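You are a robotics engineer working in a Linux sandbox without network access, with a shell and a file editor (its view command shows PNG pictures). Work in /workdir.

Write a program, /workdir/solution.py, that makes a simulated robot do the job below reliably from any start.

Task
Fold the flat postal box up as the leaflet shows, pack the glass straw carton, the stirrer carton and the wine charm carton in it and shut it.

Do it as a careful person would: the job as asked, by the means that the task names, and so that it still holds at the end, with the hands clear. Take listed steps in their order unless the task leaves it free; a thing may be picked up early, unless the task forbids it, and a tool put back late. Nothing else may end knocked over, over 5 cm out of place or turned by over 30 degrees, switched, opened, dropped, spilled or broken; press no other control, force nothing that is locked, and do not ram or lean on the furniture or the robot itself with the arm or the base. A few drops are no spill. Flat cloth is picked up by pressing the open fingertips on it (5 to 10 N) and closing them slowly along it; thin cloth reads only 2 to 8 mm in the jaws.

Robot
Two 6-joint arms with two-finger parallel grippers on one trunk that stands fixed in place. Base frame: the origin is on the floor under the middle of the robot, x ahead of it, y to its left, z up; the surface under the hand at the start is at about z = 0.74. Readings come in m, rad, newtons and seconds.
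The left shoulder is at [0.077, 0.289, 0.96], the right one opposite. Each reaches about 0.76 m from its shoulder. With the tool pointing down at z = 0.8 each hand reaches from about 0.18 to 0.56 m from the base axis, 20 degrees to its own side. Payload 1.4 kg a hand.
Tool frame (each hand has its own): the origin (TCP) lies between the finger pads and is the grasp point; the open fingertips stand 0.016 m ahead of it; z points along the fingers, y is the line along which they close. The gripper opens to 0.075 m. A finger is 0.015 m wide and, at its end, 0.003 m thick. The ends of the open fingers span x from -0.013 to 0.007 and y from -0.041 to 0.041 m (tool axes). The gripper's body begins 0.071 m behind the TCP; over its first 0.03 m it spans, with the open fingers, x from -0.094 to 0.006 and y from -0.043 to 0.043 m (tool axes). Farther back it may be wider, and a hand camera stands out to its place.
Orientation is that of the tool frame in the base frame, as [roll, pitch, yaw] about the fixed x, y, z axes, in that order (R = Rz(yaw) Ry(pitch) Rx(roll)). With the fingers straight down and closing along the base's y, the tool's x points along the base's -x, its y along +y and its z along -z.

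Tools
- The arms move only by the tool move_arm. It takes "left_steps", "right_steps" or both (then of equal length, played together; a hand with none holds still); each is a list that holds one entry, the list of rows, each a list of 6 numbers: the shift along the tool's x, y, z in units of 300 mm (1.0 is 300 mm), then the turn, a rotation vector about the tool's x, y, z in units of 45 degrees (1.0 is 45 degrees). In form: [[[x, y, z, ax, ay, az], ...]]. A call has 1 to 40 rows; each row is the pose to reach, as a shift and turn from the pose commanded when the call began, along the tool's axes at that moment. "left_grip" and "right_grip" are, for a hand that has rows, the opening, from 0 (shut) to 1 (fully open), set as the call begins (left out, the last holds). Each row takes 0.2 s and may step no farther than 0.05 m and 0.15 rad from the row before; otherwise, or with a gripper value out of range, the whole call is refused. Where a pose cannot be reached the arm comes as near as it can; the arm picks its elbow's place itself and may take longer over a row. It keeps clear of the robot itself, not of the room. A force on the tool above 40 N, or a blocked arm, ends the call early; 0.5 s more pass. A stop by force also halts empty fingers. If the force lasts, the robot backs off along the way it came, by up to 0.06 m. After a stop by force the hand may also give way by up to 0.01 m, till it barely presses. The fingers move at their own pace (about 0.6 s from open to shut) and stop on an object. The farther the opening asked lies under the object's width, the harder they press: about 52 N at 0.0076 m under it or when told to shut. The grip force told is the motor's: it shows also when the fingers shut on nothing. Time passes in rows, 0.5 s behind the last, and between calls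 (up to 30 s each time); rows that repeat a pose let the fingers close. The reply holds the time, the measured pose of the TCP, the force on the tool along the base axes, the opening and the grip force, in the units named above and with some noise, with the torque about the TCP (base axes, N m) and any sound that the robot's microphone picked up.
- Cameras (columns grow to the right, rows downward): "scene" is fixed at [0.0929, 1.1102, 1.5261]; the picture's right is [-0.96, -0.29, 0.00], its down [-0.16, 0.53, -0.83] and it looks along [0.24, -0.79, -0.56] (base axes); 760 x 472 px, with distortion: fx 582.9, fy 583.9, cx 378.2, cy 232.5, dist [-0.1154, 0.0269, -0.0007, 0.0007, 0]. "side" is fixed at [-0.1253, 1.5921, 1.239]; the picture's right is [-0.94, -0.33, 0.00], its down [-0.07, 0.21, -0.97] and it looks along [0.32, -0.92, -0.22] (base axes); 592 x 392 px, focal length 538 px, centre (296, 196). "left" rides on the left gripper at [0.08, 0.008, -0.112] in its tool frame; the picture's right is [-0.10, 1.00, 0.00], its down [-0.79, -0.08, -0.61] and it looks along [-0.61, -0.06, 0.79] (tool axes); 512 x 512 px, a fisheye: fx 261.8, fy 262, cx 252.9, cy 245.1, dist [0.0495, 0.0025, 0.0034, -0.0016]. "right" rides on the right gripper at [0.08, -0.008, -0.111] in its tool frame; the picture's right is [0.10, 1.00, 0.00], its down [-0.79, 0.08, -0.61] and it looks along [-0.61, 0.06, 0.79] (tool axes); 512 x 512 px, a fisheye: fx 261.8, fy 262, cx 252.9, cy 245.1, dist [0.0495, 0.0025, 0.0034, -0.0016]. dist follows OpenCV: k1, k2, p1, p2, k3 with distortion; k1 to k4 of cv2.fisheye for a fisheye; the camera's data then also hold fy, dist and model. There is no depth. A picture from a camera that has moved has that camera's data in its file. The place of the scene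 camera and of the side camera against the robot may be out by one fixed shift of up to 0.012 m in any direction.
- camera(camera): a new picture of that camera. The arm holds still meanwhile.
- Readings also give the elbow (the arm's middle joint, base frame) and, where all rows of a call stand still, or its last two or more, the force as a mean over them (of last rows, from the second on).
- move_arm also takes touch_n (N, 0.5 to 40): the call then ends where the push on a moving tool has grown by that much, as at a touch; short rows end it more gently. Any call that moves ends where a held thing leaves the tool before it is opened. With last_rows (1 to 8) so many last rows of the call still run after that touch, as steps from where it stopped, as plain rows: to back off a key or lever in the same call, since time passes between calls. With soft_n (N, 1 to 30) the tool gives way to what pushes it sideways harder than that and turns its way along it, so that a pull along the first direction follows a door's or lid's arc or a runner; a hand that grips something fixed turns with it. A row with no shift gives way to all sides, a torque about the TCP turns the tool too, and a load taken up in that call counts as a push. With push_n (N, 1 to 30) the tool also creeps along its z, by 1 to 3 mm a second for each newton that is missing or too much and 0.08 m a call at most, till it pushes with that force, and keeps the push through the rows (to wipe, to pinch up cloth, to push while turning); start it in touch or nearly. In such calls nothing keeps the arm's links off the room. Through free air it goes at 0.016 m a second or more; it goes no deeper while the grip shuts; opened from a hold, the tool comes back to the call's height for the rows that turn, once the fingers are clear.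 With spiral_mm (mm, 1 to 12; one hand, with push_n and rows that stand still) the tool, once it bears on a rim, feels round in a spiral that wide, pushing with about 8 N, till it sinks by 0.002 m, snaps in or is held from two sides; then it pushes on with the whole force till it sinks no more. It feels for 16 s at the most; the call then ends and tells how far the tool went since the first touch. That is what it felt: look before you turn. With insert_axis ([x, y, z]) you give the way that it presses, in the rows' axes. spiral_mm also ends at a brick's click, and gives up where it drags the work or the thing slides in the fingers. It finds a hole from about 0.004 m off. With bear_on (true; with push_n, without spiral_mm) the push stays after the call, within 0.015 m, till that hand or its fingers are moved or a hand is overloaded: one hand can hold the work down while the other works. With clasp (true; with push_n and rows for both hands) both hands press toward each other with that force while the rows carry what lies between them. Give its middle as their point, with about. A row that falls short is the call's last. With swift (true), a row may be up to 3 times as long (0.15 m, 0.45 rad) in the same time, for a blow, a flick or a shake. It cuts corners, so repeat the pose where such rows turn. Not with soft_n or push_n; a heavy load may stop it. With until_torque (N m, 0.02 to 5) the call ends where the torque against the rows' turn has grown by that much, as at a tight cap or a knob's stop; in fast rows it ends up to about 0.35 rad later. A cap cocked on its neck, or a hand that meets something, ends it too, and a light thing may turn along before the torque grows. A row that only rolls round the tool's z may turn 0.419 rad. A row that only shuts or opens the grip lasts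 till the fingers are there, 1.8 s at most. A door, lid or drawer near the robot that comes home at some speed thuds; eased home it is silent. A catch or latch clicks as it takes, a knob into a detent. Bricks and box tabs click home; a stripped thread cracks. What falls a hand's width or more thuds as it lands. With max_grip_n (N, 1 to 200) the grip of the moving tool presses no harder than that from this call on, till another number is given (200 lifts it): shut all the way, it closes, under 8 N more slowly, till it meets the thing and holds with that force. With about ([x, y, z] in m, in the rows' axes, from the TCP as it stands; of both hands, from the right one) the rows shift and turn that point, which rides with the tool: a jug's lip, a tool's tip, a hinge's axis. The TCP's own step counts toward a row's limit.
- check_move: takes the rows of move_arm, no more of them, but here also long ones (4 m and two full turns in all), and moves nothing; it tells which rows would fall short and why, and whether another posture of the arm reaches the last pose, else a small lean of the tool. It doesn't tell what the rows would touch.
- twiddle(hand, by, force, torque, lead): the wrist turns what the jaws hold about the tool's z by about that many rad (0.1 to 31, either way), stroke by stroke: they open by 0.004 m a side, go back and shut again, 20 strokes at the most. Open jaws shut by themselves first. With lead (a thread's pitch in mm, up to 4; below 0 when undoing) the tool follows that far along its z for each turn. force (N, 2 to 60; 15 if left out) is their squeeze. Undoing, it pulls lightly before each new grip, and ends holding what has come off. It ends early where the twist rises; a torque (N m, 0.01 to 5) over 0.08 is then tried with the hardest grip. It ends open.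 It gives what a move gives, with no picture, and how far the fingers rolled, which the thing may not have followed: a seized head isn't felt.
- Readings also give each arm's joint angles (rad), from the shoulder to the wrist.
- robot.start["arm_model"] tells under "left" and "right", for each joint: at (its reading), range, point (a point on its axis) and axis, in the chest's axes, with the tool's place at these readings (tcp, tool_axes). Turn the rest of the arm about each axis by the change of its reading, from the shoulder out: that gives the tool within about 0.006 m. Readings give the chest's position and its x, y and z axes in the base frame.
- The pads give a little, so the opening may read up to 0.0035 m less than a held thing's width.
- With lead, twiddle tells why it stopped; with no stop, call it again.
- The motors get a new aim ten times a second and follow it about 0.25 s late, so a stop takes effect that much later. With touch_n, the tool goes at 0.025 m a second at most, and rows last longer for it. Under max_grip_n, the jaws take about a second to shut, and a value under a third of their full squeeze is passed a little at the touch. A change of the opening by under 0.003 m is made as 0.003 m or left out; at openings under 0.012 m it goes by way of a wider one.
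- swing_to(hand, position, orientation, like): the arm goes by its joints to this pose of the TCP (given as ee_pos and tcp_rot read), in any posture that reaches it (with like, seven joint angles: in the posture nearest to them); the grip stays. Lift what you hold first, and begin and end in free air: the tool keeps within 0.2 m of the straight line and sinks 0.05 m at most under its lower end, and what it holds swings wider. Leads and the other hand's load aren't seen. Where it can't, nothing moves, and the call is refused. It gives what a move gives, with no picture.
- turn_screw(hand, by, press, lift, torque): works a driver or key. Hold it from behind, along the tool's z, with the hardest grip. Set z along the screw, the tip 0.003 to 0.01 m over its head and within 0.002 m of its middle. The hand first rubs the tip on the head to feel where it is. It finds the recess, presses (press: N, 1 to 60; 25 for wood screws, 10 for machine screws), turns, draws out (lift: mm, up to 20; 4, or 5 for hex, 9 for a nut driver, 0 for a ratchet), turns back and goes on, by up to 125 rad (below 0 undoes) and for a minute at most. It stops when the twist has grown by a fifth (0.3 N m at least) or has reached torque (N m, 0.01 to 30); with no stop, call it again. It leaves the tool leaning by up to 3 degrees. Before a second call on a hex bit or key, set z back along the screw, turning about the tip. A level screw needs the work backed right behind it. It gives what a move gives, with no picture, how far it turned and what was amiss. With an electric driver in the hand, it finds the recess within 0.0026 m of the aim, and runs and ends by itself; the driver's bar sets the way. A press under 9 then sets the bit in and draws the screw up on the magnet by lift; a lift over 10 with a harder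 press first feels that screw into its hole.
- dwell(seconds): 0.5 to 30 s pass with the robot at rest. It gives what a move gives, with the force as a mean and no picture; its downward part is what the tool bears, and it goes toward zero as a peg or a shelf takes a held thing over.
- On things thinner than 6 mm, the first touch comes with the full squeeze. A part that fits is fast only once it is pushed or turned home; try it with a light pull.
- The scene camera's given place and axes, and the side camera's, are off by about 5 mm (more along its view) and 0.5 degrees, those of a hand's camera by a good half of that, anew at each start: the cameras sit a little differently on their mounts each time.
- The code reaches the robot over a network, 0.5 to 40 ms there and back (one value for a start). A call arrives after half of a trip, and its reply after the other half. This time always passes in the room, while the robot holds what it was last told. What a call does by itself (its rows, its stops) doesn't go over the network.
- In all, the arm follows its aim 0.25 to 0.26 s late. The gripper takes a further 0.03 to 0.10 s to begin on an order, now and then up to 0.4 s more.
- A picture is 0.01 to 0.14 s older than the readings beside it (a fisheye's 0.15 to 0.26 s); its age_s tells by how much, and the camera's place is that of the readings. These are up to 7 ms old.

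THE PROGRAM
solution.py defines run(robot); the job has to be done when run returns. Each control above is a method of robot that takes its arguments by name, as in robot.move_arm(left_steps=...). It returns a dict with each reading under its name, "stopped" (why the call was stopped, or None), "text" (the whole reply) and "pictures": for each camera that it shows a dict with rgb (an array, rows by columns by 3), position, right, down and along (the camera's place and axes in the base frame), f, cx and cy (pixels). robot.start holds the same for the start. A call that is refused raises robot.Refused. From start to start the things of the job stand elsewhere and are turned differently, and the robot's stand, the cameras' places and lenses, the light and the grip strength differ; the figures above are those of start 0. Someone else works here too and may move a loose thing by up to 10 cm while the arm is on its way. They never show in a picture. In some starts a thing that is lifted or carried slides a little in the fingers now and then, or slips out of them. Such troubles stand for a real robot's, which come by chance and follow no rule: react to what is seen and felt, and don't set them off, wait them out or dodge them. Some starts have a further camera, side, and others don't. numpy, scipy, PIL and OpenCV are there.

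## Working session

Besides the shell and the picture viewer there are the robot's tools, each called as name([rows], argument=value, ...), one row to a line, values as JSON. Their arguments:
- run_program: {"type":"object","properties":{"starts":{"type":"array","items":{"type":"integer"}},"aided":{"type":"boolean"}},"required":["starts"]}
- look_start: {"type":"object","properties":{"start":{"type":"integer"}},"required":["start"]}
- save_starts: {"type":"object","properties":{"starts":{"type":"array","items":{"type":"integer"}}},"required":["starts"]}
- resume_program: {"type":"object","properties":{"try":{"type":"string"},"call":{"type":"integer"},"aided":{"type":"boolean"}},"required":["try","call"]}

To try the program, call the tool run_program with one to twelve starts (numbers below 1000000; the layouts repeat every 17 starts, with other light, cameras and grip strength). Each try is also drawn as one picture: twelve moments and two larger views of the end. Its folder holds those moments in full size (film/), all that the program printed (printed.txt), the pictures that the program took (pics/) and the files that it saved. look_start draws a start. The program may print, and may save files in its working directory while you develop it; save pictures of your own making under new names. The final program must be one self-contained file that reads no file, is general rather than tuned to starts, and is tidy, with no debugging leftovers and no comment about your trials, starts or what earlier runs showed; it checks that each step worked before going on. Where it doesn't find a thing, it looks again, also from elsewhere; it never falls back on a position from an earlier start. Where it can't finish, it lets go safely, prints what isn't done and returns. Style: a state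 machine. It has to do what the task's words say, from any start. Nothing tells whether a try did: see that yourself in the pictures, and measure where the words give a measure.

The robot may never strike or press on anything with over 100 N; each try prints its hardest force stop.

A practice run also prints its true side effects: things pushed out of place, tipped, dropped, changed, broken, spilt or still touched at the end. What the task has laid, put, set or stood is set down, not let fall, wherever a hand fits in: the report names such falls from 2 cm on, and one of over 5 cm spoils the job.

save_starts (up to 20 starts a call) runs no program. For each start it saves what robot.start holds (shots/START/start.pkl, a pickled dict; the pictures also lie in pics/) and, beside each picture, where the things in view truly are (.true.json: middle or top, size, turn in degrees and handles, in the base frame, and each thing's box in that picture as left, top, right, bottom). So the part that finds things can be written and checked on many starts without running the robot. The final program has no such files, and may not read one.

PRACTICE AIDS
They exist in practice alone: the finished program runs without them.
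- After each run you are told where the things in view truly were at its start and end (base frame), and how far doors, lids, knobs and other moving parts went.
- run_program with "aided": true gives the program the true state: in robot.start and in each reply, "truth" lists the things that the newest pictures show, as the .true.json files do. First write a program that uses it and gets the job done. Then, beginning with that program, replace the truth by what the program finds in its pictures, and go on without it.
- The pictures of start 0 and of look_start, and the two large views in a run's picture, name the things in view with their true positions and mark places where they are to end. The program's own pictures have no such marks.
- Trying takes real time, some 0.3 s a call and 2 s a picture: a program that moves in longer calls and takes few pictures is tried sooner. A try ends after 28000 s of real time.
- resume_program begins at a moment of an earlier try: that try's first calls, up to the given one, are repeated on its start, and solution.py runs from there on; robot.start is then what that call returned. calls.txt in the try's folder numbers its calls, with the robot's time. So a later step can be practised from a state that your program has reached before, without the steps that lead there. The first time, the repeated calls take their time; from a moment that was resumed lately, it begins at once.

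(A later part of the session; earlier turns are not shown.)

```bash
cd /workdir/dev; ls -la; wc -l *.py; cat mk.sh lg.sh; cat kin.py arm.py
```

```text
total 420
drwxr-xr-x 2 agent agent   4096 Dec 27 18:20 .
drwxr-xr-x 8 agent agent   4096 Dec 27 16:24 ..
-rw-r--r-- 1 agent agent   1382 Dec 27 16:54 arm.py
-rw-r--r-- 1 agent agent 284700 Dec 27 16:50 cal1.pkl
-rw-r--r-- 1 agent agent   1301 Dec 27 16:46 cal1.py
-rw-r--r-- 1 agent agent   1095 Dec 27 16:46 cal2.py
-rw-r--r-- 1 agent agent   2531 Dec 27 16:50 cal3.py
-rw-r--r-- 1 agent agent   2999 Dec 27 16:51 cal4.py
-rw-r--r-- 1 agent agent    746 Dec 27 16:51 cal5.py
-rw-r--r-- 1 agent agent   2270 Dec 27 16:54 cal6.py
-rw-r--r-- 1 agent agent   1140 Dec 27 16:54 calfix.py
-rw-r--r-- 1 agent agent   1767 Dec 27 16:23 cam.py
-rw-r--r-- 1 agent agent   1018 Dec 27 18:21 e1.py
-rw-r--r-- 1 agent agent   5283 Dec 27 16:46 fit.py
-rw-r--r-- 1 agent agent   3805 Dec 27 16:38 hw.py
-rw-r--r-- 1 agent agent   7040 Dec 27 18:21 hw2.py
-rw-r--r-- 1 agent agent   3224 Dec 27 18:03 kin.py
-rwxr-xr-x 1 agent agent     64 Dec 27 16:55 lg.sh
-rwxr-xr-x 1 agent agent    117 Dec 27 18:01 mk.sh
-rw-r--r-- 1 agent agent   1921 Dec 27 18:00 model.py
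-rw-r--r-- 1 agent agent   1401 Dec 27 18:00 off.py
-rw-r--r-- 1 agent agent   4401 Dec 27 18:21 ops.py
-rw-r--r-- 1 agent agent    938 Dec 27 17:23 ortho.py
-rw-r--r-- 1 agent agent  10775 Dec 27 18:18 plan.py
-rw-r--r-- 1 agent agent    802 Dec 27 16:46 plot.py
-rw-r--r-- 1 agent agent   1001 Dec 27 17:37 show.py
-rw-r--r-- 1 agent agent   1964 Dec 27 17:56 space.py
-rw-r--r-- 1 agent agent    815 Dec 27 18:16 t1.py
-rw-r--r-- 1 agent agent    440 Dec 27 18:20 t2.py
-rw-r--r-- 1 agent agent   1755 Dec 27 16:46 util.py
-rw-r--r-- 1 agent agent   1360 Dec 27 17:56 view.py
   24 arm.py
   21 cal1.py
   17 cal2.py
   42 cal3.py
   47 cal4.py
   15 cal5.py
   39 cal6.py
    1 calfix.py
   34 cam.py
   20 e1.py
   81 fit.py
   74 hw.py
  104 hw2.py
   67 kin.py
   33 model.py
   27 off.py
   68 ops.py
   16 ortho.py
  162 plan.py
   10 plot.py
   14 show.py
   32 space.py
   13 t1.py
    8 t2.py
   29 util.py
   19 view.py
 1017 total
#!/bin/sh
cd /workdir/dev; cat kin.py arm.py calfix.py model.py space.py hw2.py plan.py ops.py "$@" > ../solution.py
#!/bin/sh
cat $(ls -d /workdir/runs/* | sort | tail -1)/log.txt
import numpy as np
import cv2
from itertools import product
from functools import partial, lru_cache
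from scipy.spatial.transform import Rotation as Rot

def rotvec(v):
    v = np.asarray(v, float); a = np.linalg.norm(v)
    if a < 1e-12: return np.eye(3)
    k = v / a; K = np.array([[0,-k[2],k[1]],[k[2],0,-k[0]],[-k[1],k[0],0]])
    return np.eye(3) + np.sin(a)*K + (1-np.cos(a))*K@K
def logrot(R): return Rot.from_matrix(R).as_rotvec()
def rx(d): return rotvec([np.radians(d),0,0])
def ry(d): return rotvec([0,np.radians(d),0])
def rz(d): return rotvec([0,0,np.radians(d)])
def pose(p, R=None):
    T = np.eye(4); T[:3,3] = p
    if R is not None: T[:3,:3] = R
    return T
def inv(T):
    return pose(-T[:3,:3].T@T[:3,3], T[:3,:3].T)
def app(T,P): return np.asarray(P,float)@T[:3,:3].T+T[:3,3]
def unit(v):
    v = np.asarray(v, float); return v/np.linalg.norm(v)
def frame(z, x):
    z = unit(z); x = np.asarray(x,float); x = unit(x - z*(x@z))
    return np.column_stack([x, np.cross(z,x), z])
def rpy(R): return Rot.from_matrix(R).as_euler('xyz')
def from_rpy(a): return Rot.from_euler('xyz', a).as_matrix()
DOWN=frame([0,0,-1],[-1,0,0])
SIDE={'left':1,'right':-1}
LIM=np.array([[-2.58,3.01],[-1.535,2.059],[0.035,3.054],[-1.535,1.535],[0.035,3.106],[-2.059,2.059]])
R0=np.array([[0,0,1.],[0,1,0],[-1,0,0]])
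def ik(hand,T):
    """joint angles (6) as read, and margin to limits (rad); margin<0: unreachable"""
    s=SIDE[hand]; R=T[:3,:3]
    W=T[:3,3]-R@np.array([0.044,0,0.1663])-np.array([0.06,0.3*s,0.96])
    a1=np.arctan2(W[1],W[0]); c,n=np.cos(a1),np.sin(a1)
    M=np.array([[c,n,0],[-n,c,0],[0,0,1]])@R@R0.T
    phi=np.arctan2(-M[2,0],M[0,0]); a5=np.arcsin(np.clip(M[1,0],-1,1)); a6=np.arctan2(-M[1,2],M[1,1])
    if phi<-np.pi/2: phi+=2*np.pi
    r=np.hypot(W[0],W[1])-0.02-0.074*np.cos(phi); z=W[2]+0.074*np.sin(phi)
    L1,L2,g=0.264,np.hypot(0.245,0.06),np.arctan2(0.06,0.245)
    d=np.hypot(r,z); ce=(d*d-L1*L1-L2*L2)/(2*L1*L2)
    e=np.arccos(np.clip(ce,-1,1))
    q2=np.arctan2(r,z)-np.arctan2(L2*np.sin(e),L1+L2*np.cos(e)); q3=e+g
    q4=phi-q2-q3+np.pi/2
    q=np.array([-s*a1,q2,q3,q4,np.pi/2+s*a5,-s*a6])
    m=min((q-LIM[:,0]).min(),(LIM[:,1]-q).min(),(L1+L2-0.009-d)*10)
    return q,m
def links(hand,q):
    """shoulder, elbow, wrist pitch, wrist centre, tool pose"""
    s=SIDE[hand]; A=rotvec([0,0,-s*q[0]]); p0=np.array([0.06,0.3*s,0.96])+A@[0.02,0,0]
    p1=p0+A@rotvec([0,q[1],0])@[0,0,0.264]
    B=A@rotvec([0,q[1]+q[2]-np.pi/2,0]); p2=p1+B@[0.245,0,0.06]
    C=B@rotvec([0,q[3],0]); p3=p2+C@[0.074,0,0]
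    R=C@rotvec([0,0,s*(q[4]-np.pi/2)])@rotvec([-s*q[5],0,0])@R0
    return p0,p1,p2,p3,pose(p3+R@[0.044,0,0.1663],R),C
CAM_R=np.array([[0,1,0],[-0.7915,0,-0.6112],[-0.6112,0,0.7915]])
def look_pose(cam_pos, target, down):
    al=unit(np.array(target,float)-cam_pos); rt=unit(np.cross(down,al)); dn=np.cross(al,rt)
    R=np.column_stack([rt,dn,al])@CAM_R; u,_,vt=np.linalg.svd(R); R=u@vt
    return pose(np.array(cam_pos)-R@np.array([0.08,0,-0.112]),R)
def jac(hand,q):
    s=SIDE[hand]; p0,p1,p2,p3,T,C=links(hand,q); y=C[:,1]
    ax=np.array([[0,0,-s],y,y,y,s*C[:,2],-s*T[:3,2]]); pt=np.array([[0.06,0.3*s,0.96],p0,p1,p2,p3,p3])
    return np.vstack([np.cross(ax,T[:3,3]-pt).T,ax.T])
# ---- how the real arm differs from its readings
STIFF=np.array([80,80,80,40,11,10.])                 # N m per rad of command ahead of the joint
DRAG=np.array([4.5,12.5,9.,8.,8.5,6.])*1e-3          # rad by which a joint trails its command
FLEX=np.array([1.5,0.7,0.7,4.3,2.8,3.])*1e-3         # rad per N m that the readings do not show
PLAY=np.array([3.3,0.6,0.,0.2,1.1,0.4])*1e-3         # rad of backlash
ARM_MEAN=np.r_[np.zeros(6),0,0,-0.002,-0.002,-0.015,0,np.zeros(6)]
ARM_SIGMA=np.r_[0.008,0.014,0.01,0.033,0.026,0.03,0.009,0.003,0.003,0.004,0.005,0.002,0.003,0.002,0.003,[0.005]*3]
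def small(d): return pose(d[:3],rotvec(d[3:]))
def weight_torque(h,q):
    p0,p1,p2,p3,T,C=links(h,q); y=C[:,1]; s=SIDE[h]
    m=np.array([1.3,0.9,0.45,0.35,0.65]); c=np.array([(p0+p1)/2,(p1+p2)/2,(p2+p3)/2,p3+T[:3,2]*0.02,app(T,[-0.038,0,-0.09])])
    out=[0.]
    for j,(a,p) in enumerate(zip((y,y,y,s*C[:,2],-s*T[:3,2]),(p0,p1,p2,p3,p3))):
        d=m[j:]@(c[j:]-p)*9.81; out.append(a[1]*d[0]-a[0]*d[1])
    return np.array(out)
def bent(h,q,sense,tau=0.):
    return q+FLEX*(weight_torque(h,q)-tau)-PLAY*sense
def real_pose(h,x,q):
    o=np.array([0.06,0.3*SIDE[h],0.96]); R=rotvec(x[9:12])
    return pose(o+x[6:9]-R@o,R)@links(h,q+x[:6])[4]
def joints_for(h,x,T):
    o=np.array([0.06,0.3*SIDE[h],0.96]); R=rotvec(x[9:12])
    q,_=ik(h,inv(pose(o+x[6:9]-R@o,R))@T)
    return q-x[:6]
```

```bash
cd /workdir/dev; cat model.py space.py hw2.py
```

```text
# ---- the blank: u toward the lid, v to the left, w up; hinge lines at mid thickness
CARD=0.003
def _mirror(pts): return [(u,-v) for u,v in pts][::-1]
def _sym(half): return half+_mirror(half)
_ear=[(0.0732,0.1035),(0.132,0.1035),(0.132,0.1425),(0.112,0.1535),(0.0732,0.1535)]
_fear=[(-u,v) for u,v in _ear][::-1]
_side=[(-0.0732,0.1015),(0.0732,0.1015),(0.0732,0.1548),(-0.0732,0.1548)]
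_wing=[(0.134,0.097),(0.266,0.097),(0.249,0.142),(0.187,0.142),(0.171,0.135),(0.156,0.125),(0.143,0.112)]
# name: parent, hinge point, hinge axis, outline
PANELS={
 'floor':(None,None,None,_sym([(0.0766,0.1015),(-0.0766,0.1015)])),
 'L':('floor',(0,0.1015),(1,0),_side),'R':('floor',(0,-0.1015),(-1,0),_mirror(_side)),
 'lf':('L',(-0.0732,0),(0,1),_fear),'rf':('R',(-0.0732,0),(0,1),_mirror(_fear)),
 'lb':('L',(0.0732,0),(0,-1),_ear),'rb':('R',(0.0732,0),(0,-1),_mirror(_ear)),
 'F':('floor',(-0.0766,0),(0,1),_sym([(-0.0766,0.1025),(-0.1296,0.1025)])),
 'T':('F',(-0.1296,0),(0,1),_sym([(-0.1296,0.0985),(-0.1363,0.0985)])),
 'I':('T',(-0.1363,0),(0,1),_sym([(-0.1363,0.0985),(-0.188,0.0975),(-0.188,0.074),(-0.191,0.072),(-0.191,0.042),(-0.188,0.040)])),
 'B':('floor',(0.0766,0),(0,-1),_sym([(0.1297,0.1015),(0.0766,0.1015)])),
 'D':('B',(0.1297,0),(0,-1),_sym([(0.273,0.097),(0.1297,0.097)])),
 'lw':('D',(0,0.097),(1,0),_wing),'rw':('D',(0,-0.097),(-1,0),_mirror(_wing)),
 'P':('D',(0.273,0),(0,-1),_sym([(0.318,0.078),(0.273,0.090)])),
}
def panel_poses(ang):
    """box-frame pose of each panel's flat coordinates for hinge angles in degrees"""
    return _poses(tuple(ang.get(n,0.) for n in PANELS))
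@lru_cache(2000)
def _poses(values):
    out={}; ang=dict(zip(PANELS,values))
    for n,(parent,pt,ax,_) in PANELS.items():
        if parent is None: out[n]=np.eye(4); continue
        R=rotvec(np.array([*ax,0.])*np.radians(ang.get(n,0.))); p=np.array([*pt,CARD/2])
        out[n]=out[parent]@pose(p-R@p,R)
    return out
# ---- room for the arms: each arm is a set of balls, everything else a set of blocks
def _hand_balls():
    out=[]
    for z,t,x0,n in ((0.013,0.003,-0.005,2),(0.0,0.005,-0.016,2),(-0.018,0.009,-0.031,3),(-0.038,0.016,-0.048,4),(-0.056,0.024,-0.05,3)):
        out+=[(x,s*t/2,z,t/2,s) for x in np.linspace(x0+t/2,0.007-t/2,n) for s in (1,-1)]
    out+=[(x,y,-0.085,0.019,0) for x in (-0.078,-0.044,-0.01) for y in (-0.028,0,0.028)]
    out+=[(-0.044,0,-0.12,0.033,0),(-0.044,0,-0.16,0.036,0),(0.01,0,-0.122,0.012,0),(0.04,0,-0.122,0.012,0),(0.085,0,-0.118,0.024,0)]
    return np.array(out)
HAND=_hand_balls()
FINGERS=int((HAND[:,4]!=0).sum())
RADII=np.r_[HAND[:,3],0.035,0.036,0.04,[0.036]*5,[0.045]*4]
def balls(h,q,opening):
    p0,p1,p2,p3,T,C=links(h,q); P=HAND[:,:3].copy(); P[:,1]+=HAND[:,4]*opening/2
    k=np.linspace(0.15,0.95,5)[:,None]; up=p1+0.03*unit(p1-(p0+p2)/2)
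    return np.vstack([app(T,P),p3+C[:,2]*0.05,(p2+p3)/2+C[:,2]*0.03,p2,p2+(up-p2)*k,p1+(p0-p1)*np.linspace(0,0.6,4)[:,None]])
def block(T,lo,hi):
    lo,hi=np.array(lo,float),np.array(hi,float)
    return inv(T@pose((lo+hi)/2)),(hi-lo)/2
def panel_blocks(B,ang,skip=()):
    return [block(B@T,[*np.min(PANELS[n][3],0),0],[*np.max(PANELS[n][3],0),CARD]) for n,T in panel_poses(ang).items() if n not in skip]
def gaps(P,blocks):
    """how far each ball is from the nearest block"""
    if not blocks: return np.ones(len(P))
    I=np.array([b[0] for b in blocks]); half=np.array([b[1] for b in blocks])
    d=np.abs(P@I[:,:3,:3].transpose(0,2,1)+I[:,None,:3,3])-half[:,None]
    return (np.linalg.norm(np.maximum(d,0),axis=2)+np.minimum(d.max(2),0)).min(0)-RADII[:len(P)]
def apart(P,Q):
    return (np.linalg.norm(P[:,None]-Q,axis=2)-RADII[:,None]-RADII).min()
SLAB=[block(np.eye(4),[-0.2,-0.5,0.83],[0.15,0.5,0.895])]
def lean(azimuth,tilt,roll=0):
    """fingers down, then pointing by `tilt` toward `azimuth`; `roll` turns the jaws"""
    return rz(azimuth)@ry(-tilt)@rz(roll)@DOWN
import pickle
LOG=open('log.txt','w') if 'NOLOG' not in globals() else None
def log(*a): print(*a,file=LOG,flush=True)
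np.set_printoptions(precision=4,suppress=True,linewidth=200)
TIP=np.array([0,0,0.015]); TABLE=0.74; UP=np.array([0,0,1.])
def meas(r,h): return pose(r[h+'_ee_pos'],from_rpy(r[h+'_tcp_rot']))
class Way:
    """the tool's point `at` stands at p with the axes R and pushes with F"""
    def __init__(s,p,R,F=(0,0,0),at=TIP):
        s.p,s.R,s.F,s.at=np.array(p,float),R,np.array(F,float),np.array(at,float)
    @property
    def T(s): return pose(s.p-s.R@s.at,s.R)
    def within(s,B): return Way(app(B,s.p),B[:3,:3]@s.R,B[:3,:3]@s.F,s.at)
    def shifted(s,d,F=(0,0,0)): return Way(s.p+d,s.R,F,s.at)
def between(a,b,step,ang):
    pa=app(a.T,b.at); w=logrot(b.R@a.R.T)
    n=int(np.ceil(max(1,np.linalg.norm(b.p-pa)/step,np.linalg.norm(b.T[:3,3]-a.T[:3,3])/0.03,np.linalg.norm(w)/ang,np.linalg.norm(b.F-a.F)/5)-1e-6))
    return [Way(pa+(b.p-pa)*t,rotvec(w*t)@a.R,a.F+(b.F-a.F)*t,b.at) for t in np.arange(1,n+1)/n]
class Halt(Exception): pass
class Bot:
    def __init__(s,robot,cal):
        s.calls=0; s.ang={}; s.robot=robot; s.r=robot.start; s.rec=[]; s.x={h:np.array(cal[h]) for h in SIDE}; s.truth=s.r.get('truth')
        s.cmd={h:meas(s.r,h) for h in SIDE}; s.sense={h:np.zeros(6) for h in SIDE}; s.tau={h:np.zeros(6) for h in SIDE}
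        s.q={h:s.read(h) for h in SIDE}; s.way={h:Way(app(s.T(h),TIP),s.T(h)[:3,:3]) for h in SIDE}; s.grip={h:1. for h in SIDE}
    def read(s,h): return ik(h,meas(s.r,h))[0]
    def T(s,h): return real_pose(h,s.x[h],bent(h,s.read(h),s.sense[h],s.tau[h]))
    def at(s,h): return app(s.T(h),s.way[h].at)
    def push(s,h):
        q=s.read(h); tau=STIFF*(ik(h,s.cmd[h])[0]-q-DRAG*s.sense[h]); J=jac(h,q); T=meas(s.r,h)
        Jp=J[:3]+np.cross(J[3:].T,T[:3,:3]@s.way[h].at).T; w=1/(STIFF*DRAG)
        return np.linalg.lstsq(Jp.T*w[:,None],tau*w,rcond=None)[0]
    def note(s,r,tag=''):
        s.r=r; s.truth=r.get('truth') or s.truth
        s.calls+=1; s.rec.append(dict(tag=tag,call=s.calls,tau=dict(s.tau),way={h:vars(w) for h,w in s.way.items()},grip=dict(s.grip),ang=dict(s.ang),cmd=dict(s.cmd),q=dict(s.q),sense=dict(s.sense),r={k:v for k,v in r.items() if k!='pictures'}))
    def save(s): pickle.dump(s.rec,open('rec.pkl','wb'))
    def command(s,h,w):
        q=joints_for(h,s.x[h],w.T); tau=jac(h,q).T@np.r_[w.F,np.cross(w.R@w.at,w.F)]
        q=q-FLEX*(weight_torque(h,q)-tau)
        s.sense[h]=np.clip(s.sense[h]+(q-s.q[h])/0.002,-1,1); s.q[h]=q; s.tau[h]=tau; s.way[h]=w
        return links(h,q+(DRAG+PLAY)*s.sense[h]+tau/STIFF)[4]
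    def swing(s,h,w):
        T=s.command(h,w); s.cmd[h]=T
        s.note(s.robot.swing_to(hand=h,position=list(T[:3,3]),orientation=list(rpy(T[:3,:3]))),'swing')
    def move(s,paths,grips={},step=0.025,ang=0.1,tag='',**kw):
        cmds={}
        for h,ws in paths.items():
            ws=[s.way[h]]+(ws if isinstance(ws,list) else [ws]); cmds[h]=[]; last=s.cmd[h]
            for w in [w for a,b in zip(ws,ws[1:]) for w in between(a,b,step,ang)]:
                T=s.command(h,w); D=inv(last)@T; v=logrot(D[:3,:3]); n=int(max(np.linalg.norm(D[:3,3])/0.048,np.linalg.norm(v)/0.145))+1
                cmds[h]+=[last@pose(D[:3,3]*t,rotvec(v*t)) for t in np.arange(1,n+1)/n]; last=T
        n=max(map(len,cmds.values()))
        for i in range(0,n,40):
            a={}
            for h,c in cmds.items():
                c=(c+[c[-1]]*(n-len(c)))[i:i+40]; I=inv(s.cmd[h]); s.cmd[h]=c[-1]
                a[h+'_steps']=[[np.r_[D[:3,3]/0.3,logrot(D[:3,:3])/(np.pi/4)].tolist() for D in (I@T for T in c)]]
                if h in grips: a[h+'_grip']=s.grip[h]=grips[h]
            r=s.robot.move_arm(**a,**kw); s.note(r,tag)
            why=r['stopped'] or [f'{k}: {r[k]}' for k in r if 'reach' in k]
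            if why:
                for h in cmds:
                    if 'now the measured' in str(why): s.resync(h)
                raise Halt(f'{tag} {why}')
    def resync(s,h):
        s.cmd[h]=meas(s.r,h); s.tau[h]=np.zeros(6); T=s.T(h); s.way[h]=Way(app(T,TIP),T[:3,:3]); s.q[h]=s.read(h)
    def let_go(s,h,opening=1.,**kw):
        r=s.robot.move_arm(**{h+'_steps':[[[0.]*6]*3],h+'_grip':opening},**kw); s.note(r,'open'); s.grip[h]=opening
    def wait(s,t): s.note(s.robot.dwell(seconds=t),'dwell')
    def pic(s,c,name=None):
        r=s.robot.camera(camera=c); s.calls+=1; p=r['pictures'][c]; s.truth=r.get('truth')
        if name: pickle.dump(dict(p=p,truth=s.truth,r={k:v for k,v in s.r.items() if k!='pictures'},cmd=s.cmd,sense=s.sense,tau=s.tau,x=s.x),open(name+'.pkl','wb'))
        return p
SHORT={'front wall':'F','wall top':'T','inner wall':'I','left side':'L','right side':'R','left front ear':'lf','right front ear':'rf','left back ear':'lb','right back ear':'rb','back wall':'B','lid':'D','left lid wing':'lw','right lid wing':'rw','lid flap':'P'}
def true_angles(truth): return {SHORT[t['name'][16:]]:t['now'] for t in truth or [] if 'now' in t and t['name'][16:] in SHORT}
def angles(truth):
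    d=true_angles(truth); return ' '.join(f'{k}={d[k]:.0f}' for k in SHORT.values() if k in d and abs(d[k])>0.6)
def true_box(truth):
    T={t['name']:t for t in truth}; b=T['flat postal box']; P=[(0,0)];Q=[b['centre'][:2]]
    for n,p in {'left side':(0,0.1015),'right side':(0,-0.1015),'front wall':(-0.0766,0),'back wall':(0.0766,0)}.items():
        if 'flat postal box '+n in T: P.append(p);Q.append(T['flat postal box '+n]['pivot'][:2])
    P=np.array(P)@[1,1j];Q=np.array(Q)@[1,1j]; a=np.radians(b['yaw']+90)
    if len(P)>3: a=np.angle(((Q-Q.mean())*np.conj(P-P.mean())).sum())
    c=Q.mean()-np.exp(1j*a)*P.mean()
    return pose([c.real,c.imag,TABLE],rz(np.degrees(a)))
def report(b,B,tag,hs=('left',)):
    r=b.r; o=f'{tag} t={r["time"]:.0f}'; ii=lambda v:' '.join(f'{x:.0f}' for x in v)
    for h in hs:
        o+=f' | {h[0]} ({ii(app(inv(B),b.at(h))*1e3)}) e({ii((b.at(h)-b.way[h].p)@B[:3,:3]*1e3)}) F({ii(b.push(h)@B[:3,:3])}) g{r[h+"_opening"]*1e3:.0f}'
    bx=[t for t in b.truth or [] if t['name']=='flat postal box']
    if bx: o+=f' | box {ii(app(inv(B),bx[0]["centre"])*1e3)} {(bx[0]["yaw"]+90-np.degrees(np.arctan2(B[1,0],B[0,0]))+180)%360-180:.0f} {bx[0].get("tilt")}'
    o+=' '+angles(b.truth)
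    for k in r:
        if 'sound' in k or 'hear' in k: o+=f' {k}:{r[k]}'
    log(o)
def run(robot):
    p=np.array(robot.start['left_ee_pos']); st=globals().get('START') or min({'0':0.3169,'13':0.2718,'9':0.2532}.items(),key=lambda kv:abs(kv[1]-p[0]))[0]
    b=Bot(robot,{h:CAL[st,h] for h in SIDE})
    if 'RESUME' in globals():
        import glob
        R=pickle.load(open(glob.glob(f'/workdir/runs/{RESUME[0]:03d}_*/rec.pkl')[0],'rb')); k=[k for k in R if k['call']<=RESUME[1]][-1]; b.calls=RESUME[1]
        b.cmd,b.q,b.sense,b.tau,b.grip,b.ang=(k[n] for n in ('cmd','q','sense','tau','grip','ang')); b.way={h:Way(**w) for h,w in k['way'].items()}; b.truth=b.truth or k['r']['truth']
    try: experiment(b)
    except Halt as e: log('HALT',e)
    finally: b.save(); log('calls',b.calls)
```

```bash
cd /workdir/dev; cat plan.py ops.py
```

```text
# ---- choosing how the hands stand for a fold
OTHER={'left':'right','right':'left'}
_z=np.r_[np.linspace(0.0145,-0.005,20),np.linspace(-0.007,-0.055,21)]
SHUT_FINGERS=np.array([(x,s*np.interp(-z,[-0.015,0,0.02,0.04,0.057],[0.003,0.0048,0.010,0.017,0.024]),z) for z in _z
                       for x in (0.0065,np.interp(-z,[-0.015,0.04],[-0.005,-0.05])) for s in (1,-1)])
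TIP=np.array([0,0,0.015])
def hinge(name,ang):
    """point on the crease, and the panel's outward direction, inward normal and crease axis"""
    _,pt,ax,_=PANELS[name]; T=panel_poses(ang)[name]; a=np.array([*ax,0.])
    return app(T,[*pt,CARD/2]),T[:3,:3]@np.cross(UP,a),T[:3,2],T[:3,:3]@a
def against(name,ang,spot,R,force=0.):
    """the shut fingers touch the outer face of a panel, their tip behind `spot` of the blank"""
    T=panel_poses(ang)[name]; X=(SHUT_FINGERS-TIP)@R.T; Y=X@T[:3,:3]+[*spot,0]; outline=np.array(PANELS[name][3])
    on=((Y[:,:2]>=outline.min(0))&(Y[:,:2]<=outline.max(0))).all(1)
    tip=app(T,[*spot,-Y[on,2].max()]); tip[2]=max(tip[2],-X[:,2].min())
    return Way(tip,R,T[:3,2]*force)
def at_edge(name,ang,spot,R,depth,push,force):
    """the shut fingers touch a panel's free edge from outside, their lowest point `depth` below it"""
    T=panel_poses(ang)[name]; _,d,n,_=hinge(name,ang); out=hinge(name,{})[1]
    e=app(T,[*spot,0.0003]); X=(SHUT_FINGERS-TIP)@R.T; low=X[:,2].min(); depth=min(depth,e[2])
    level=np.abs(X[:,2]-low-depth)<0.002; k=np.argmin(X[level]@out); c=X[level][k]
    return Way(e+UP*(c[2]-low-depth),R,n*force-d*push,TIP+R.T@c)
def grab(R,inward):
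    """how well the fingertips meet the edge of card that lies flat: 1 is best, below 0 they ride over it"""
    X=(SHUT_FINGERS-TIP)@R.T; z=X[:,2]-X[:,2].min(); far=X@inward; lead=far[z<0.0035].max()
    first=z[(far>lead-0.0003)&(z<0.0035)].min(); hang=far[z<0.02].max()-lead
    return 1-first/0.0012-max(hang-0.002,0)/0.004
def bite(R,inward):
    """how far the fingertips get under an edge that stands a centimetre above the table"""
    X=(SHUT_FINGERS-TIP)@R.T; z=X[:,2]-X[:,2].min(); far=X@inward
    return far[z<0.004].max()-far[(z>0.009)&(z<0.02)].max()
def leans(azimuth,turns=(0,-25,25,-50,50),tilts=(32,42)):
    return [(lean(azimuth+t,k,r),-abs(t)/250) for t,k,r in product(turns,tilts,range(-135,181,45))]
def sweep_leans(azimuth):
    inward=rz(azimuth)[:,0]
    return [(R,m+min(bite(R,inward),0.003)*120) for R,m in leans(azimuth,(0,-30,30,-60,60),(8,20,32,42)) if bite(R,inward)>-0.002]
def edge_leans(azimuth):
    """ways to hold the shut fingers against an edge that is pushed toward `azimuth`"""
    inward=rz(azimuth)[:,0]; out=[]
    for side,tilt,roll in product((0,-15,15,-28,28,-40,40),(0,4,8),range(-165,181,15)):
        R=rz(azimuth)@ry(-tilt)@rx(side)@rz(roll)@DOWN; g=grab(R,inward)
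        if g>0.3: out.append((R,0.6*g-abs(side)/150))
    return out
def stances(world,options,touch,enough=10):
    """the best few of the options (merit, hand, steps) that leave room"""
    out=[]
    for merit,h,steps,*key in sorted(options,key=lambda o:-o[0]):
        c=Stance(world,h,steps(),merit,touch); c.key=key and key[0]
        if c.room>0.003: out.append(c)
        if sum(c.room>0.012 for c in out)>=enough*3: break
    return out
class Stance:
    """one way for a hand to do a step: its path, the room that it leaves and how good it is otherwise"""
    def __init__(s,world,h,steps,merit=0.,touch=()):
        s.hand,s.merit,s.ways,s.balls,s.room=h,merit,[],[],1.
        for way,opening,ang in steps:
            w=way.within(world.B); q,m=ik(h,w.T); s.ways.append(w); s.room=min(s.room,m*0.1)
            if s.room<0: return
            P=balls(h,q,opening); s.balls.append(P); g=gaps(P,world.panels(ang)+world.things)
            g[:FINGERS]=gaps(P[:FINGERS],world.panels(ang,touch)+world.things)+0.008
            s.room=min(s.room,g.min(),gaps(P,SLAB).min()-0.015,(P[:,2]-RADII)[FINGERS:].min()-TABLE)
    def score(s,room=1.): return min(s.room,room,0.02)*50+s.merit-(5 if min(s.room,room)<0.003 else 0)
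def strength(h,w,direction=-UP):
    """the push that the soft joints give before the command runs too far ahead of the hand"""
    J=jac(h,ik(h,w.T)[0])[:3]
    return 0.1/np.linalg.norm(J@(J.T@direction/STIFF))
def holders(world,h,spots,states,force):
    out=[]; yaw=heading(world.B); shoulder=np.array([0.06,0.3*SIDE[h]])
    for (u,v),merit in spots:
        x,y=app(world.B,[u,v,0])[:2]-shoulder; radial=np.degrees(np.arctan2(y,x))-yaw
        for turn,tilt,roll in [(0,0,r) for r in (0,-60,60)]+[(t,k,r) for t in (-90,-45,0,45,90) for k in (18,35) for r in (0,-t or 90)]:
            way=Way([u,v,0.001],lean(radial+turn,tilt,roll))
            c=Stance(world,h,[(way,0,a) for a in states],merit-tilt/200-abs(roll+turn)/600,touch=world.lying())
            if c.room>0:
                w=c.ways[0]; f=min(force,strength(h,w)); c.merit+=2*(f/force-1); c.force=f; q=ik(h,w.T)[0]
                c.balls=[c.balls[0],balls(h,q+jac(h,q)[:3].T@(-UP*f)/STIFF,0)]; out.append(c)
    return out
def best(cands): return max(cands,key=Stance.score)
def best_pair(workers,holders_of,push=None):
    top,pick=-99,None; cache={}
    for w in sorted((c for c in workers if c.room>0),key=Stance.score,reverse=True)[:12]:
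        h=OTHER[w.hand]
        if h not in cache: cache[h]=sorted(holders_of(h),key=Stance.score,reverse=True)
        for c in cache[h]:
            if w.score()+c.score()<=top: break
            room=min(apart(P,Q) for P in w.balls for Q in c.balls)-0.02; sc=w.score()+c.score(room)
            if sc>top: top,pick,c.spare=sc,(w,c),room
    return pick,top
def heading(B): return np.degrees(np.arctan2(B[1,0],B[0,0]))
class World:
    def __init__(s,B,ang={},things=()): s.B,s.ang,s.things,s.cache=B,dict(ang),list(things),{}
    def panels(s,ang={},skip=()):
        ang={**s.ang,**ang}; key=(s.B.tobytes(),tuple(ang.items()),tuple(skip))
        if key not in s.cache:
            if len(s.cache)>500: s.cache.clear()
            s.cache[key]=panel_blocks(s.B,ang,skip)
        return s.cache[key]
    def lying(s): return [n for n,T in panel_poses(s.ang).items() if T[2,2]>0.997]

FAMILY={'L':('L','lf','lb'),'R':('R','rf','rb'),'I':('F','T','I')}
LIFT=(0,3,6,9,12,16,20,25,30,36)
def side_spots(name):
    s=1 if name=='L' else -1
    return [((u,s*v),3*v-abs(u)*1.5) for u in (-0.11,-0.05,0,0.05,0.11) for v in (-0.04,-0.01,0.02)]
def edge_lifts(world,name,push=12.):
    """raise a panel that lies flat by the friction of a firm push on its edge"""
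    out=hinge(name,{})[1]; rest=world.ang.get(name,0)+(world.ang.get('T',0) if name=='I' else 0)
    pose_at=lambda a:{'T':a*0.6,'I':a*0.4} if name=='I' else {name:a}
    def steps(spot,R):
        way=lambda a,push,force:at_edge(name,pose_at(a),spot,R,max(rest,0)*0.001,push,force); first=way(rest,0,0)
        yield first.shifted(out*0.016+UP*0.04),0,{}
        yield first.shifted(out*0.016+UP*0.006),0,{}
        yield first.shifted(out*0.014-UP*0.0015,-UP*2),0,{}
        yield first.shifted(-UP*0.0015,-UP*2-out*2),0,{}
        yield first.shifted(-UP*0.0015,-UP*1.5-out*push),0,{}
        for a in LIFT:
            if a>rest+1: yield way(a,push,min((a-rest)*0.3,3.8)),0,pose_at(a)
    spots=[(-0.188,v) for v in (0,-0.025,0.025)] if name=='I' else [(u,0.1548*out[1]) for u in (0,-0.05,0.05)]
    options=[(m-0.15*(k>0),h,partial(steps,p,R)) for R,m in edge_leans(np.degrees(np.arctan2(-out[1],-out[0]))) for h in SIDE for k,p in enumerate(spots)]
    holds=[((u,v),-abs(v)*3-u) for u in (-0.04,0,0.04) for v in (-0.04,0,0.04)] if name=='I' else side_spots(name)
    return best_pair(stances(world,options,FAMILY[name]),lambda h:holders(world,h,holds,[{}],17))
def fold_steps(name,spot,R,rest,stages):
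    """get behind the free edge of a panel that rests at the angles `rest`, and push it through the stages"""
    out=hinge(name,{})[1]; total=lambda ang:sum(ang.values())
    def way(ang,push,force):
        if total(ang)<70: return at_edge(name,ang,spot,R,0.012,push,force)
        return against(name,ang,np.array(spot)-out[:2]*0.012,R,force)
    first=way(rest,0,0); back=(out if total(rest)<70 else -hinge(name,rest)[2])*0.015
    yield first.shifted(back+UP*0.05),0,{}
    yield first.shifted(back),0,{}
    yield way(rest,np.interp(total(rest),[20,55],[6,0]),0),0,{}
    for ang,force in stages:
        if total(ang)>total(rest)+6: yield way(ang,np.interp(total(ang),[20,55],[6,0]),force*min((total(ang)-total(rest))/18,1)),0,ang
def side_sweeps(world,name):
    s=1 if name=='L' else -1; rest={name:world.ang.get(name,0)}
    stages=[({name:a},3.8) for a in (20,30,42,55,68,82,96,110,124,137)]
    options=[(m-abs(u)*3,h,partial(fold_steps,name,(u,s*0.1548),R,rest,stages)) for R,m in sweep_leans(-90*s) for h in SIDE for u in (-0.05,0,0.05)]
    return best_pair(stances(world,options,FAMILY[name]),lambda h:holders(world,h,side_spots(name),[{},{name:136}],16))
def ear_sweeps(world,name,top=138):
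    side=PANELS[name][0]; a0=world.ang.get(name,0); s=1 if side=='L' else -1; f=-1 if name[1]=='f' else 1; rest=world.ang[side]
    def steps(R):
        spot=(f*0.115,s*0.13); first=against(name,{side:rest,name:a0},spot,R); back=-hinge(name,{side:rest,name:a0})[2]*0.012
        yield first.shifted(back+UP*0.055),0,{}
        yield first.shifted(back),0,{}
        for a in np.linspace(a0+10,top,8):
            force=1.5*min((a-a0)/15,1); ang={side:min(rest+10*force*np.cos(np.radians(a)),90),name:a}
            yield against(name,ang,spot,R,force),0,ang
    Rs=[(lean(0,0,r),0.) for r in range(0,360,30)]+[(R,m-0.1) for R,m in leans(90+90*f,(0,-60,60,-110,110),(15,30))]
    def reach_out(R):
        X=(SHUT_FINGERS-TIP)@R.T; X=X[X[:,2]<0.025]
        return max((X@hinge(name,{side:90,name:a})[2]).max() for a in (0,70,top,top))+np.abs(X[:,:2]).max()
    options=[(m-reach_out(R)*15,h,partial(steps,R)) for R,m in Rs for h in SIDE]
    spots=[((-f*u,v),-abs(v)) for u in (0,0.05,0.11) for v in (-0.05,0,0.05)]
    return best_pair(stances(world,options,(name,)),lambda h:holders(world,h,spots,[{},{name:top}],10))
ROLL=[(12,3,3),(22,5,5),(32,6,6),(44,6,6),(56,6,6),(68,6,6),(80,6,6),(90,7,7),(90,20,10),(90,34,14),(90,48,18),(90,60,26),(90,70,36),(90,78,48),(90,84,58)]
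def front_sweeps(world):
    rest={k:world.ang.get(k,0) for k in 'FTI'}
    if sum(rest.values())<8: rest=dict(F=0,T=6,I=4)
    stages=[(dict(zip('FTI',a)),np.interp(sum(a),[100,125],[2.8,6.5])) for a in ROLL]
    options=[(m-abs(v)*4,h,partial(fold_steps,'I',(-0.188,v),R,rest,stages)) for R,m in sweep_leans(0) for h in SIDE for v in (-0.025,0,0.025)]
    spots=[((u,v),-abs(v)*3-u*6) for u in (0.01,0.03,0.05) for v in (-0.05,-0.025,0,0.025,0.05)]
    return best_pair(stances(world,options,('F','T','I','lf','rf')),lambda h:holders(world,h,spots,[{},{'F':90,'T':45,'I':45}],17))
PARK={h:Way([0.33,0.08+0.3*s,0.97],DOWN) for h,s in SIDE.items()}
class Job:
    def __init__(s,b): s.b=b; s.world=World(np.eye(4)); s.seen={}; s.rng=np.random.default_rng(0); s.world.ang=b.ang
    def look(s):
        T={t['name']:t for t in s.b.truth}; s.seen.update(T); w=s.world
        if 'flat postal box' in T: w.B=true_box(s.b.truth)
        w.ang.update(true_angles(s.b.truth)); w.things=[]
        for n,t in s.seen.items():
            if 'carton' in n and 'size' in t or 'tray' in n:
                h=np.array(t['size'])/2; w.things.append(block(pose(t['centre'],rz(t['yaw'])),-h,h))
    def arm_balls(s,h):
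        b=s.b; return [balls(h,ik(h,T)[0],b.r[h+'_opening']) for T in (b.way[h].T,b.cmd[h])]
    def route(s,h,goal,opening):
        others=s.arm_balls(OTHER[h]); blocks=s.world.panels()+s.world.things; start=s.b.way[h]
        def room(q):
            P=balls(h,q,opening)
            return min(gaps(P,blocks).min(),gaps(P,SLAB).min()-0.01,(P[:,2]-RADII).min()-TABLE,min(apart(P,Q) for Q in others)-0.015),P[0]
        q0,q1=ik(h,start.T)[0],ik(h,goal.T)[0]; ends=[room(q0),room(q1)]
        def path(via):
            qs=[q0]+via+[q1]; out=[]
            for a,c in zip(qs,qs[1:]):
                n=int(np.abs((c-a)*[1.5,1.5,1.3,1,1,0.6]).max()/0.07)+1; out+=[a+(c-a)*t for t in np.arange(1,n+1)/n]
            for q in out[len(out)//2::3]+out:
                r,p=room(q)
                if r<min(0.022,*(e+0.2*np.linalg.norm(p-k) for e,k in ends))-0.003: return None
            return [Way(app(T,goal.at),T[:3,:3],at=goal.at) for T in (links(h,q)[4] for q in out)]
        def raised(w,d):
            q,m=ik(h,w.shifted(np.array(d)).T); return np.clip(q,LIM[:,0]+0.08,LIM[:,1]-0.08)
        park=ik(h,PARK[h].T)[0]
        tries=[[]]+[v for z in (0.05,0.11,0.18) for a,c in [(raised(start,UP*z),raised(goal,UP*z))] for v in ([a],[c],[a,c],[a,park,c])]
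        for k in range(150):
            jog=lambda:s.rng.normal([0,0.04*SIDE[h],0.1],0.06)
            via=tries[k] if k<len(tries) else [raised(start,jog())]+[park]*(k%2)+[raised(goal,jog())]
            ways=path(via)
            if ways: return ways
        raise Halt(f'no free way for the {h} arm {ends}')
    def travel(s,h,goal,grip=None,**kw):
        b=s.b; opening=max(b.r[h+'_opening'],0.075*(grip or 0)) if grip!=0 else 0
        if grip==0 and b.grip[h]!=0: b.let_go(h,0.)
        b.move({h:s.route(h,goal,opening)},{} if grip is None else {h:grip},step=0.04,ang=0.14,**kw)
    def park(s,h): s.travel(h,PARK[h])
    def press(s,h,w,force,grip=0):
        s.travel(h,w.shifted(UP*0.06),grip); s.b.move({h:[w.shifted(UP*0.012),w.shifted(UP*0.004),w,w,w.shifted(0,-UP*force)]})
    def lift(s,h,z=0.06):
        w=s.b.way[h]; s.b.move({h:[w.shifted(0),w.shifted(0),w.shifted(UP*z)]})
    def begin(s,pair,tag,lateral=0.):
        (c,k),top=pair; b=s.b; h=c.hand; B=s.world.B
        log(tag,h,f'score {top:.1f} rooms {c.room*1e3:.0f} {k.room*1e3:.0f} {k.spare*1e3:.0f} F {k.force:.0f} z',c.ways[0].R[:,2]@B[:3,:3],'hold',app(inv(B),k.ways[0].p))
        s.park(h); s.press(k.hand,k.ways[0],k.force); s.travel(h,c.ways[0],0)
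        return c,k
    def raise_edge(s,name):
        b=s.b; c,k=s.begin(edge_lifts(s.world,name),'lift '+name); h=c.hand; B=s.world.B; out=B[:3,:3]@hinge(name,{})[1]
        b.move({h:c.ways[1:4]},step=0.005); b.move({h:c.ways[4],k.hand:k.ways[0].shifted(0,-UP*k.force+out*5)}); o=''
        for w in c.ways[5:]:
            b.move({h:w},step=0.002); A=true_angles(b.truth); e=(b.at(h)-w.p)
            o+=f' {A.get(name,0)+(A.get("T",0) if name=="I" else 0):.0f}({e@out*1e3:.0f},{e[2]*1e3:.0f})'
            if e@out<-0.012: break
        w=b.way[h]; b.move({h:[w.shifted(0),w.shifted(out*0.02),w.shifted(out*0.025+UP*0.04)],k.hand:k.ways[0].shifted(0,-UP*k.force)})
        s.lift(k.hand); s.look(); log(o,'->',angles(b.truth),'call',b.calls)
    def sweep(s,pair,tag,wait=12,back=3,loud=False):
        b=s.b; c,k=s.begin(pair,tag); h=c.hand; B=s.world.B; o=''
        for w in c.ways[1:]:
            b.move({h:w},step=0.008); o+=f' {true_angles(b.truth).get(tag,0):.0f}'
            if loud: report(b,B,' ',(h,))
        log(o); b.wait(wait); report(b,B,'held',SIDE)
        if back:
            b.move({h:[x.shifted(0) for x in c.ways[-2:-2-back:-1]]+[c.ways[-1-back].shifted(UP*0.06)]}); s.lift(k.hand); s.look(); log('->',angles(b.truth),'call',b.calls)
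        return c,k
```

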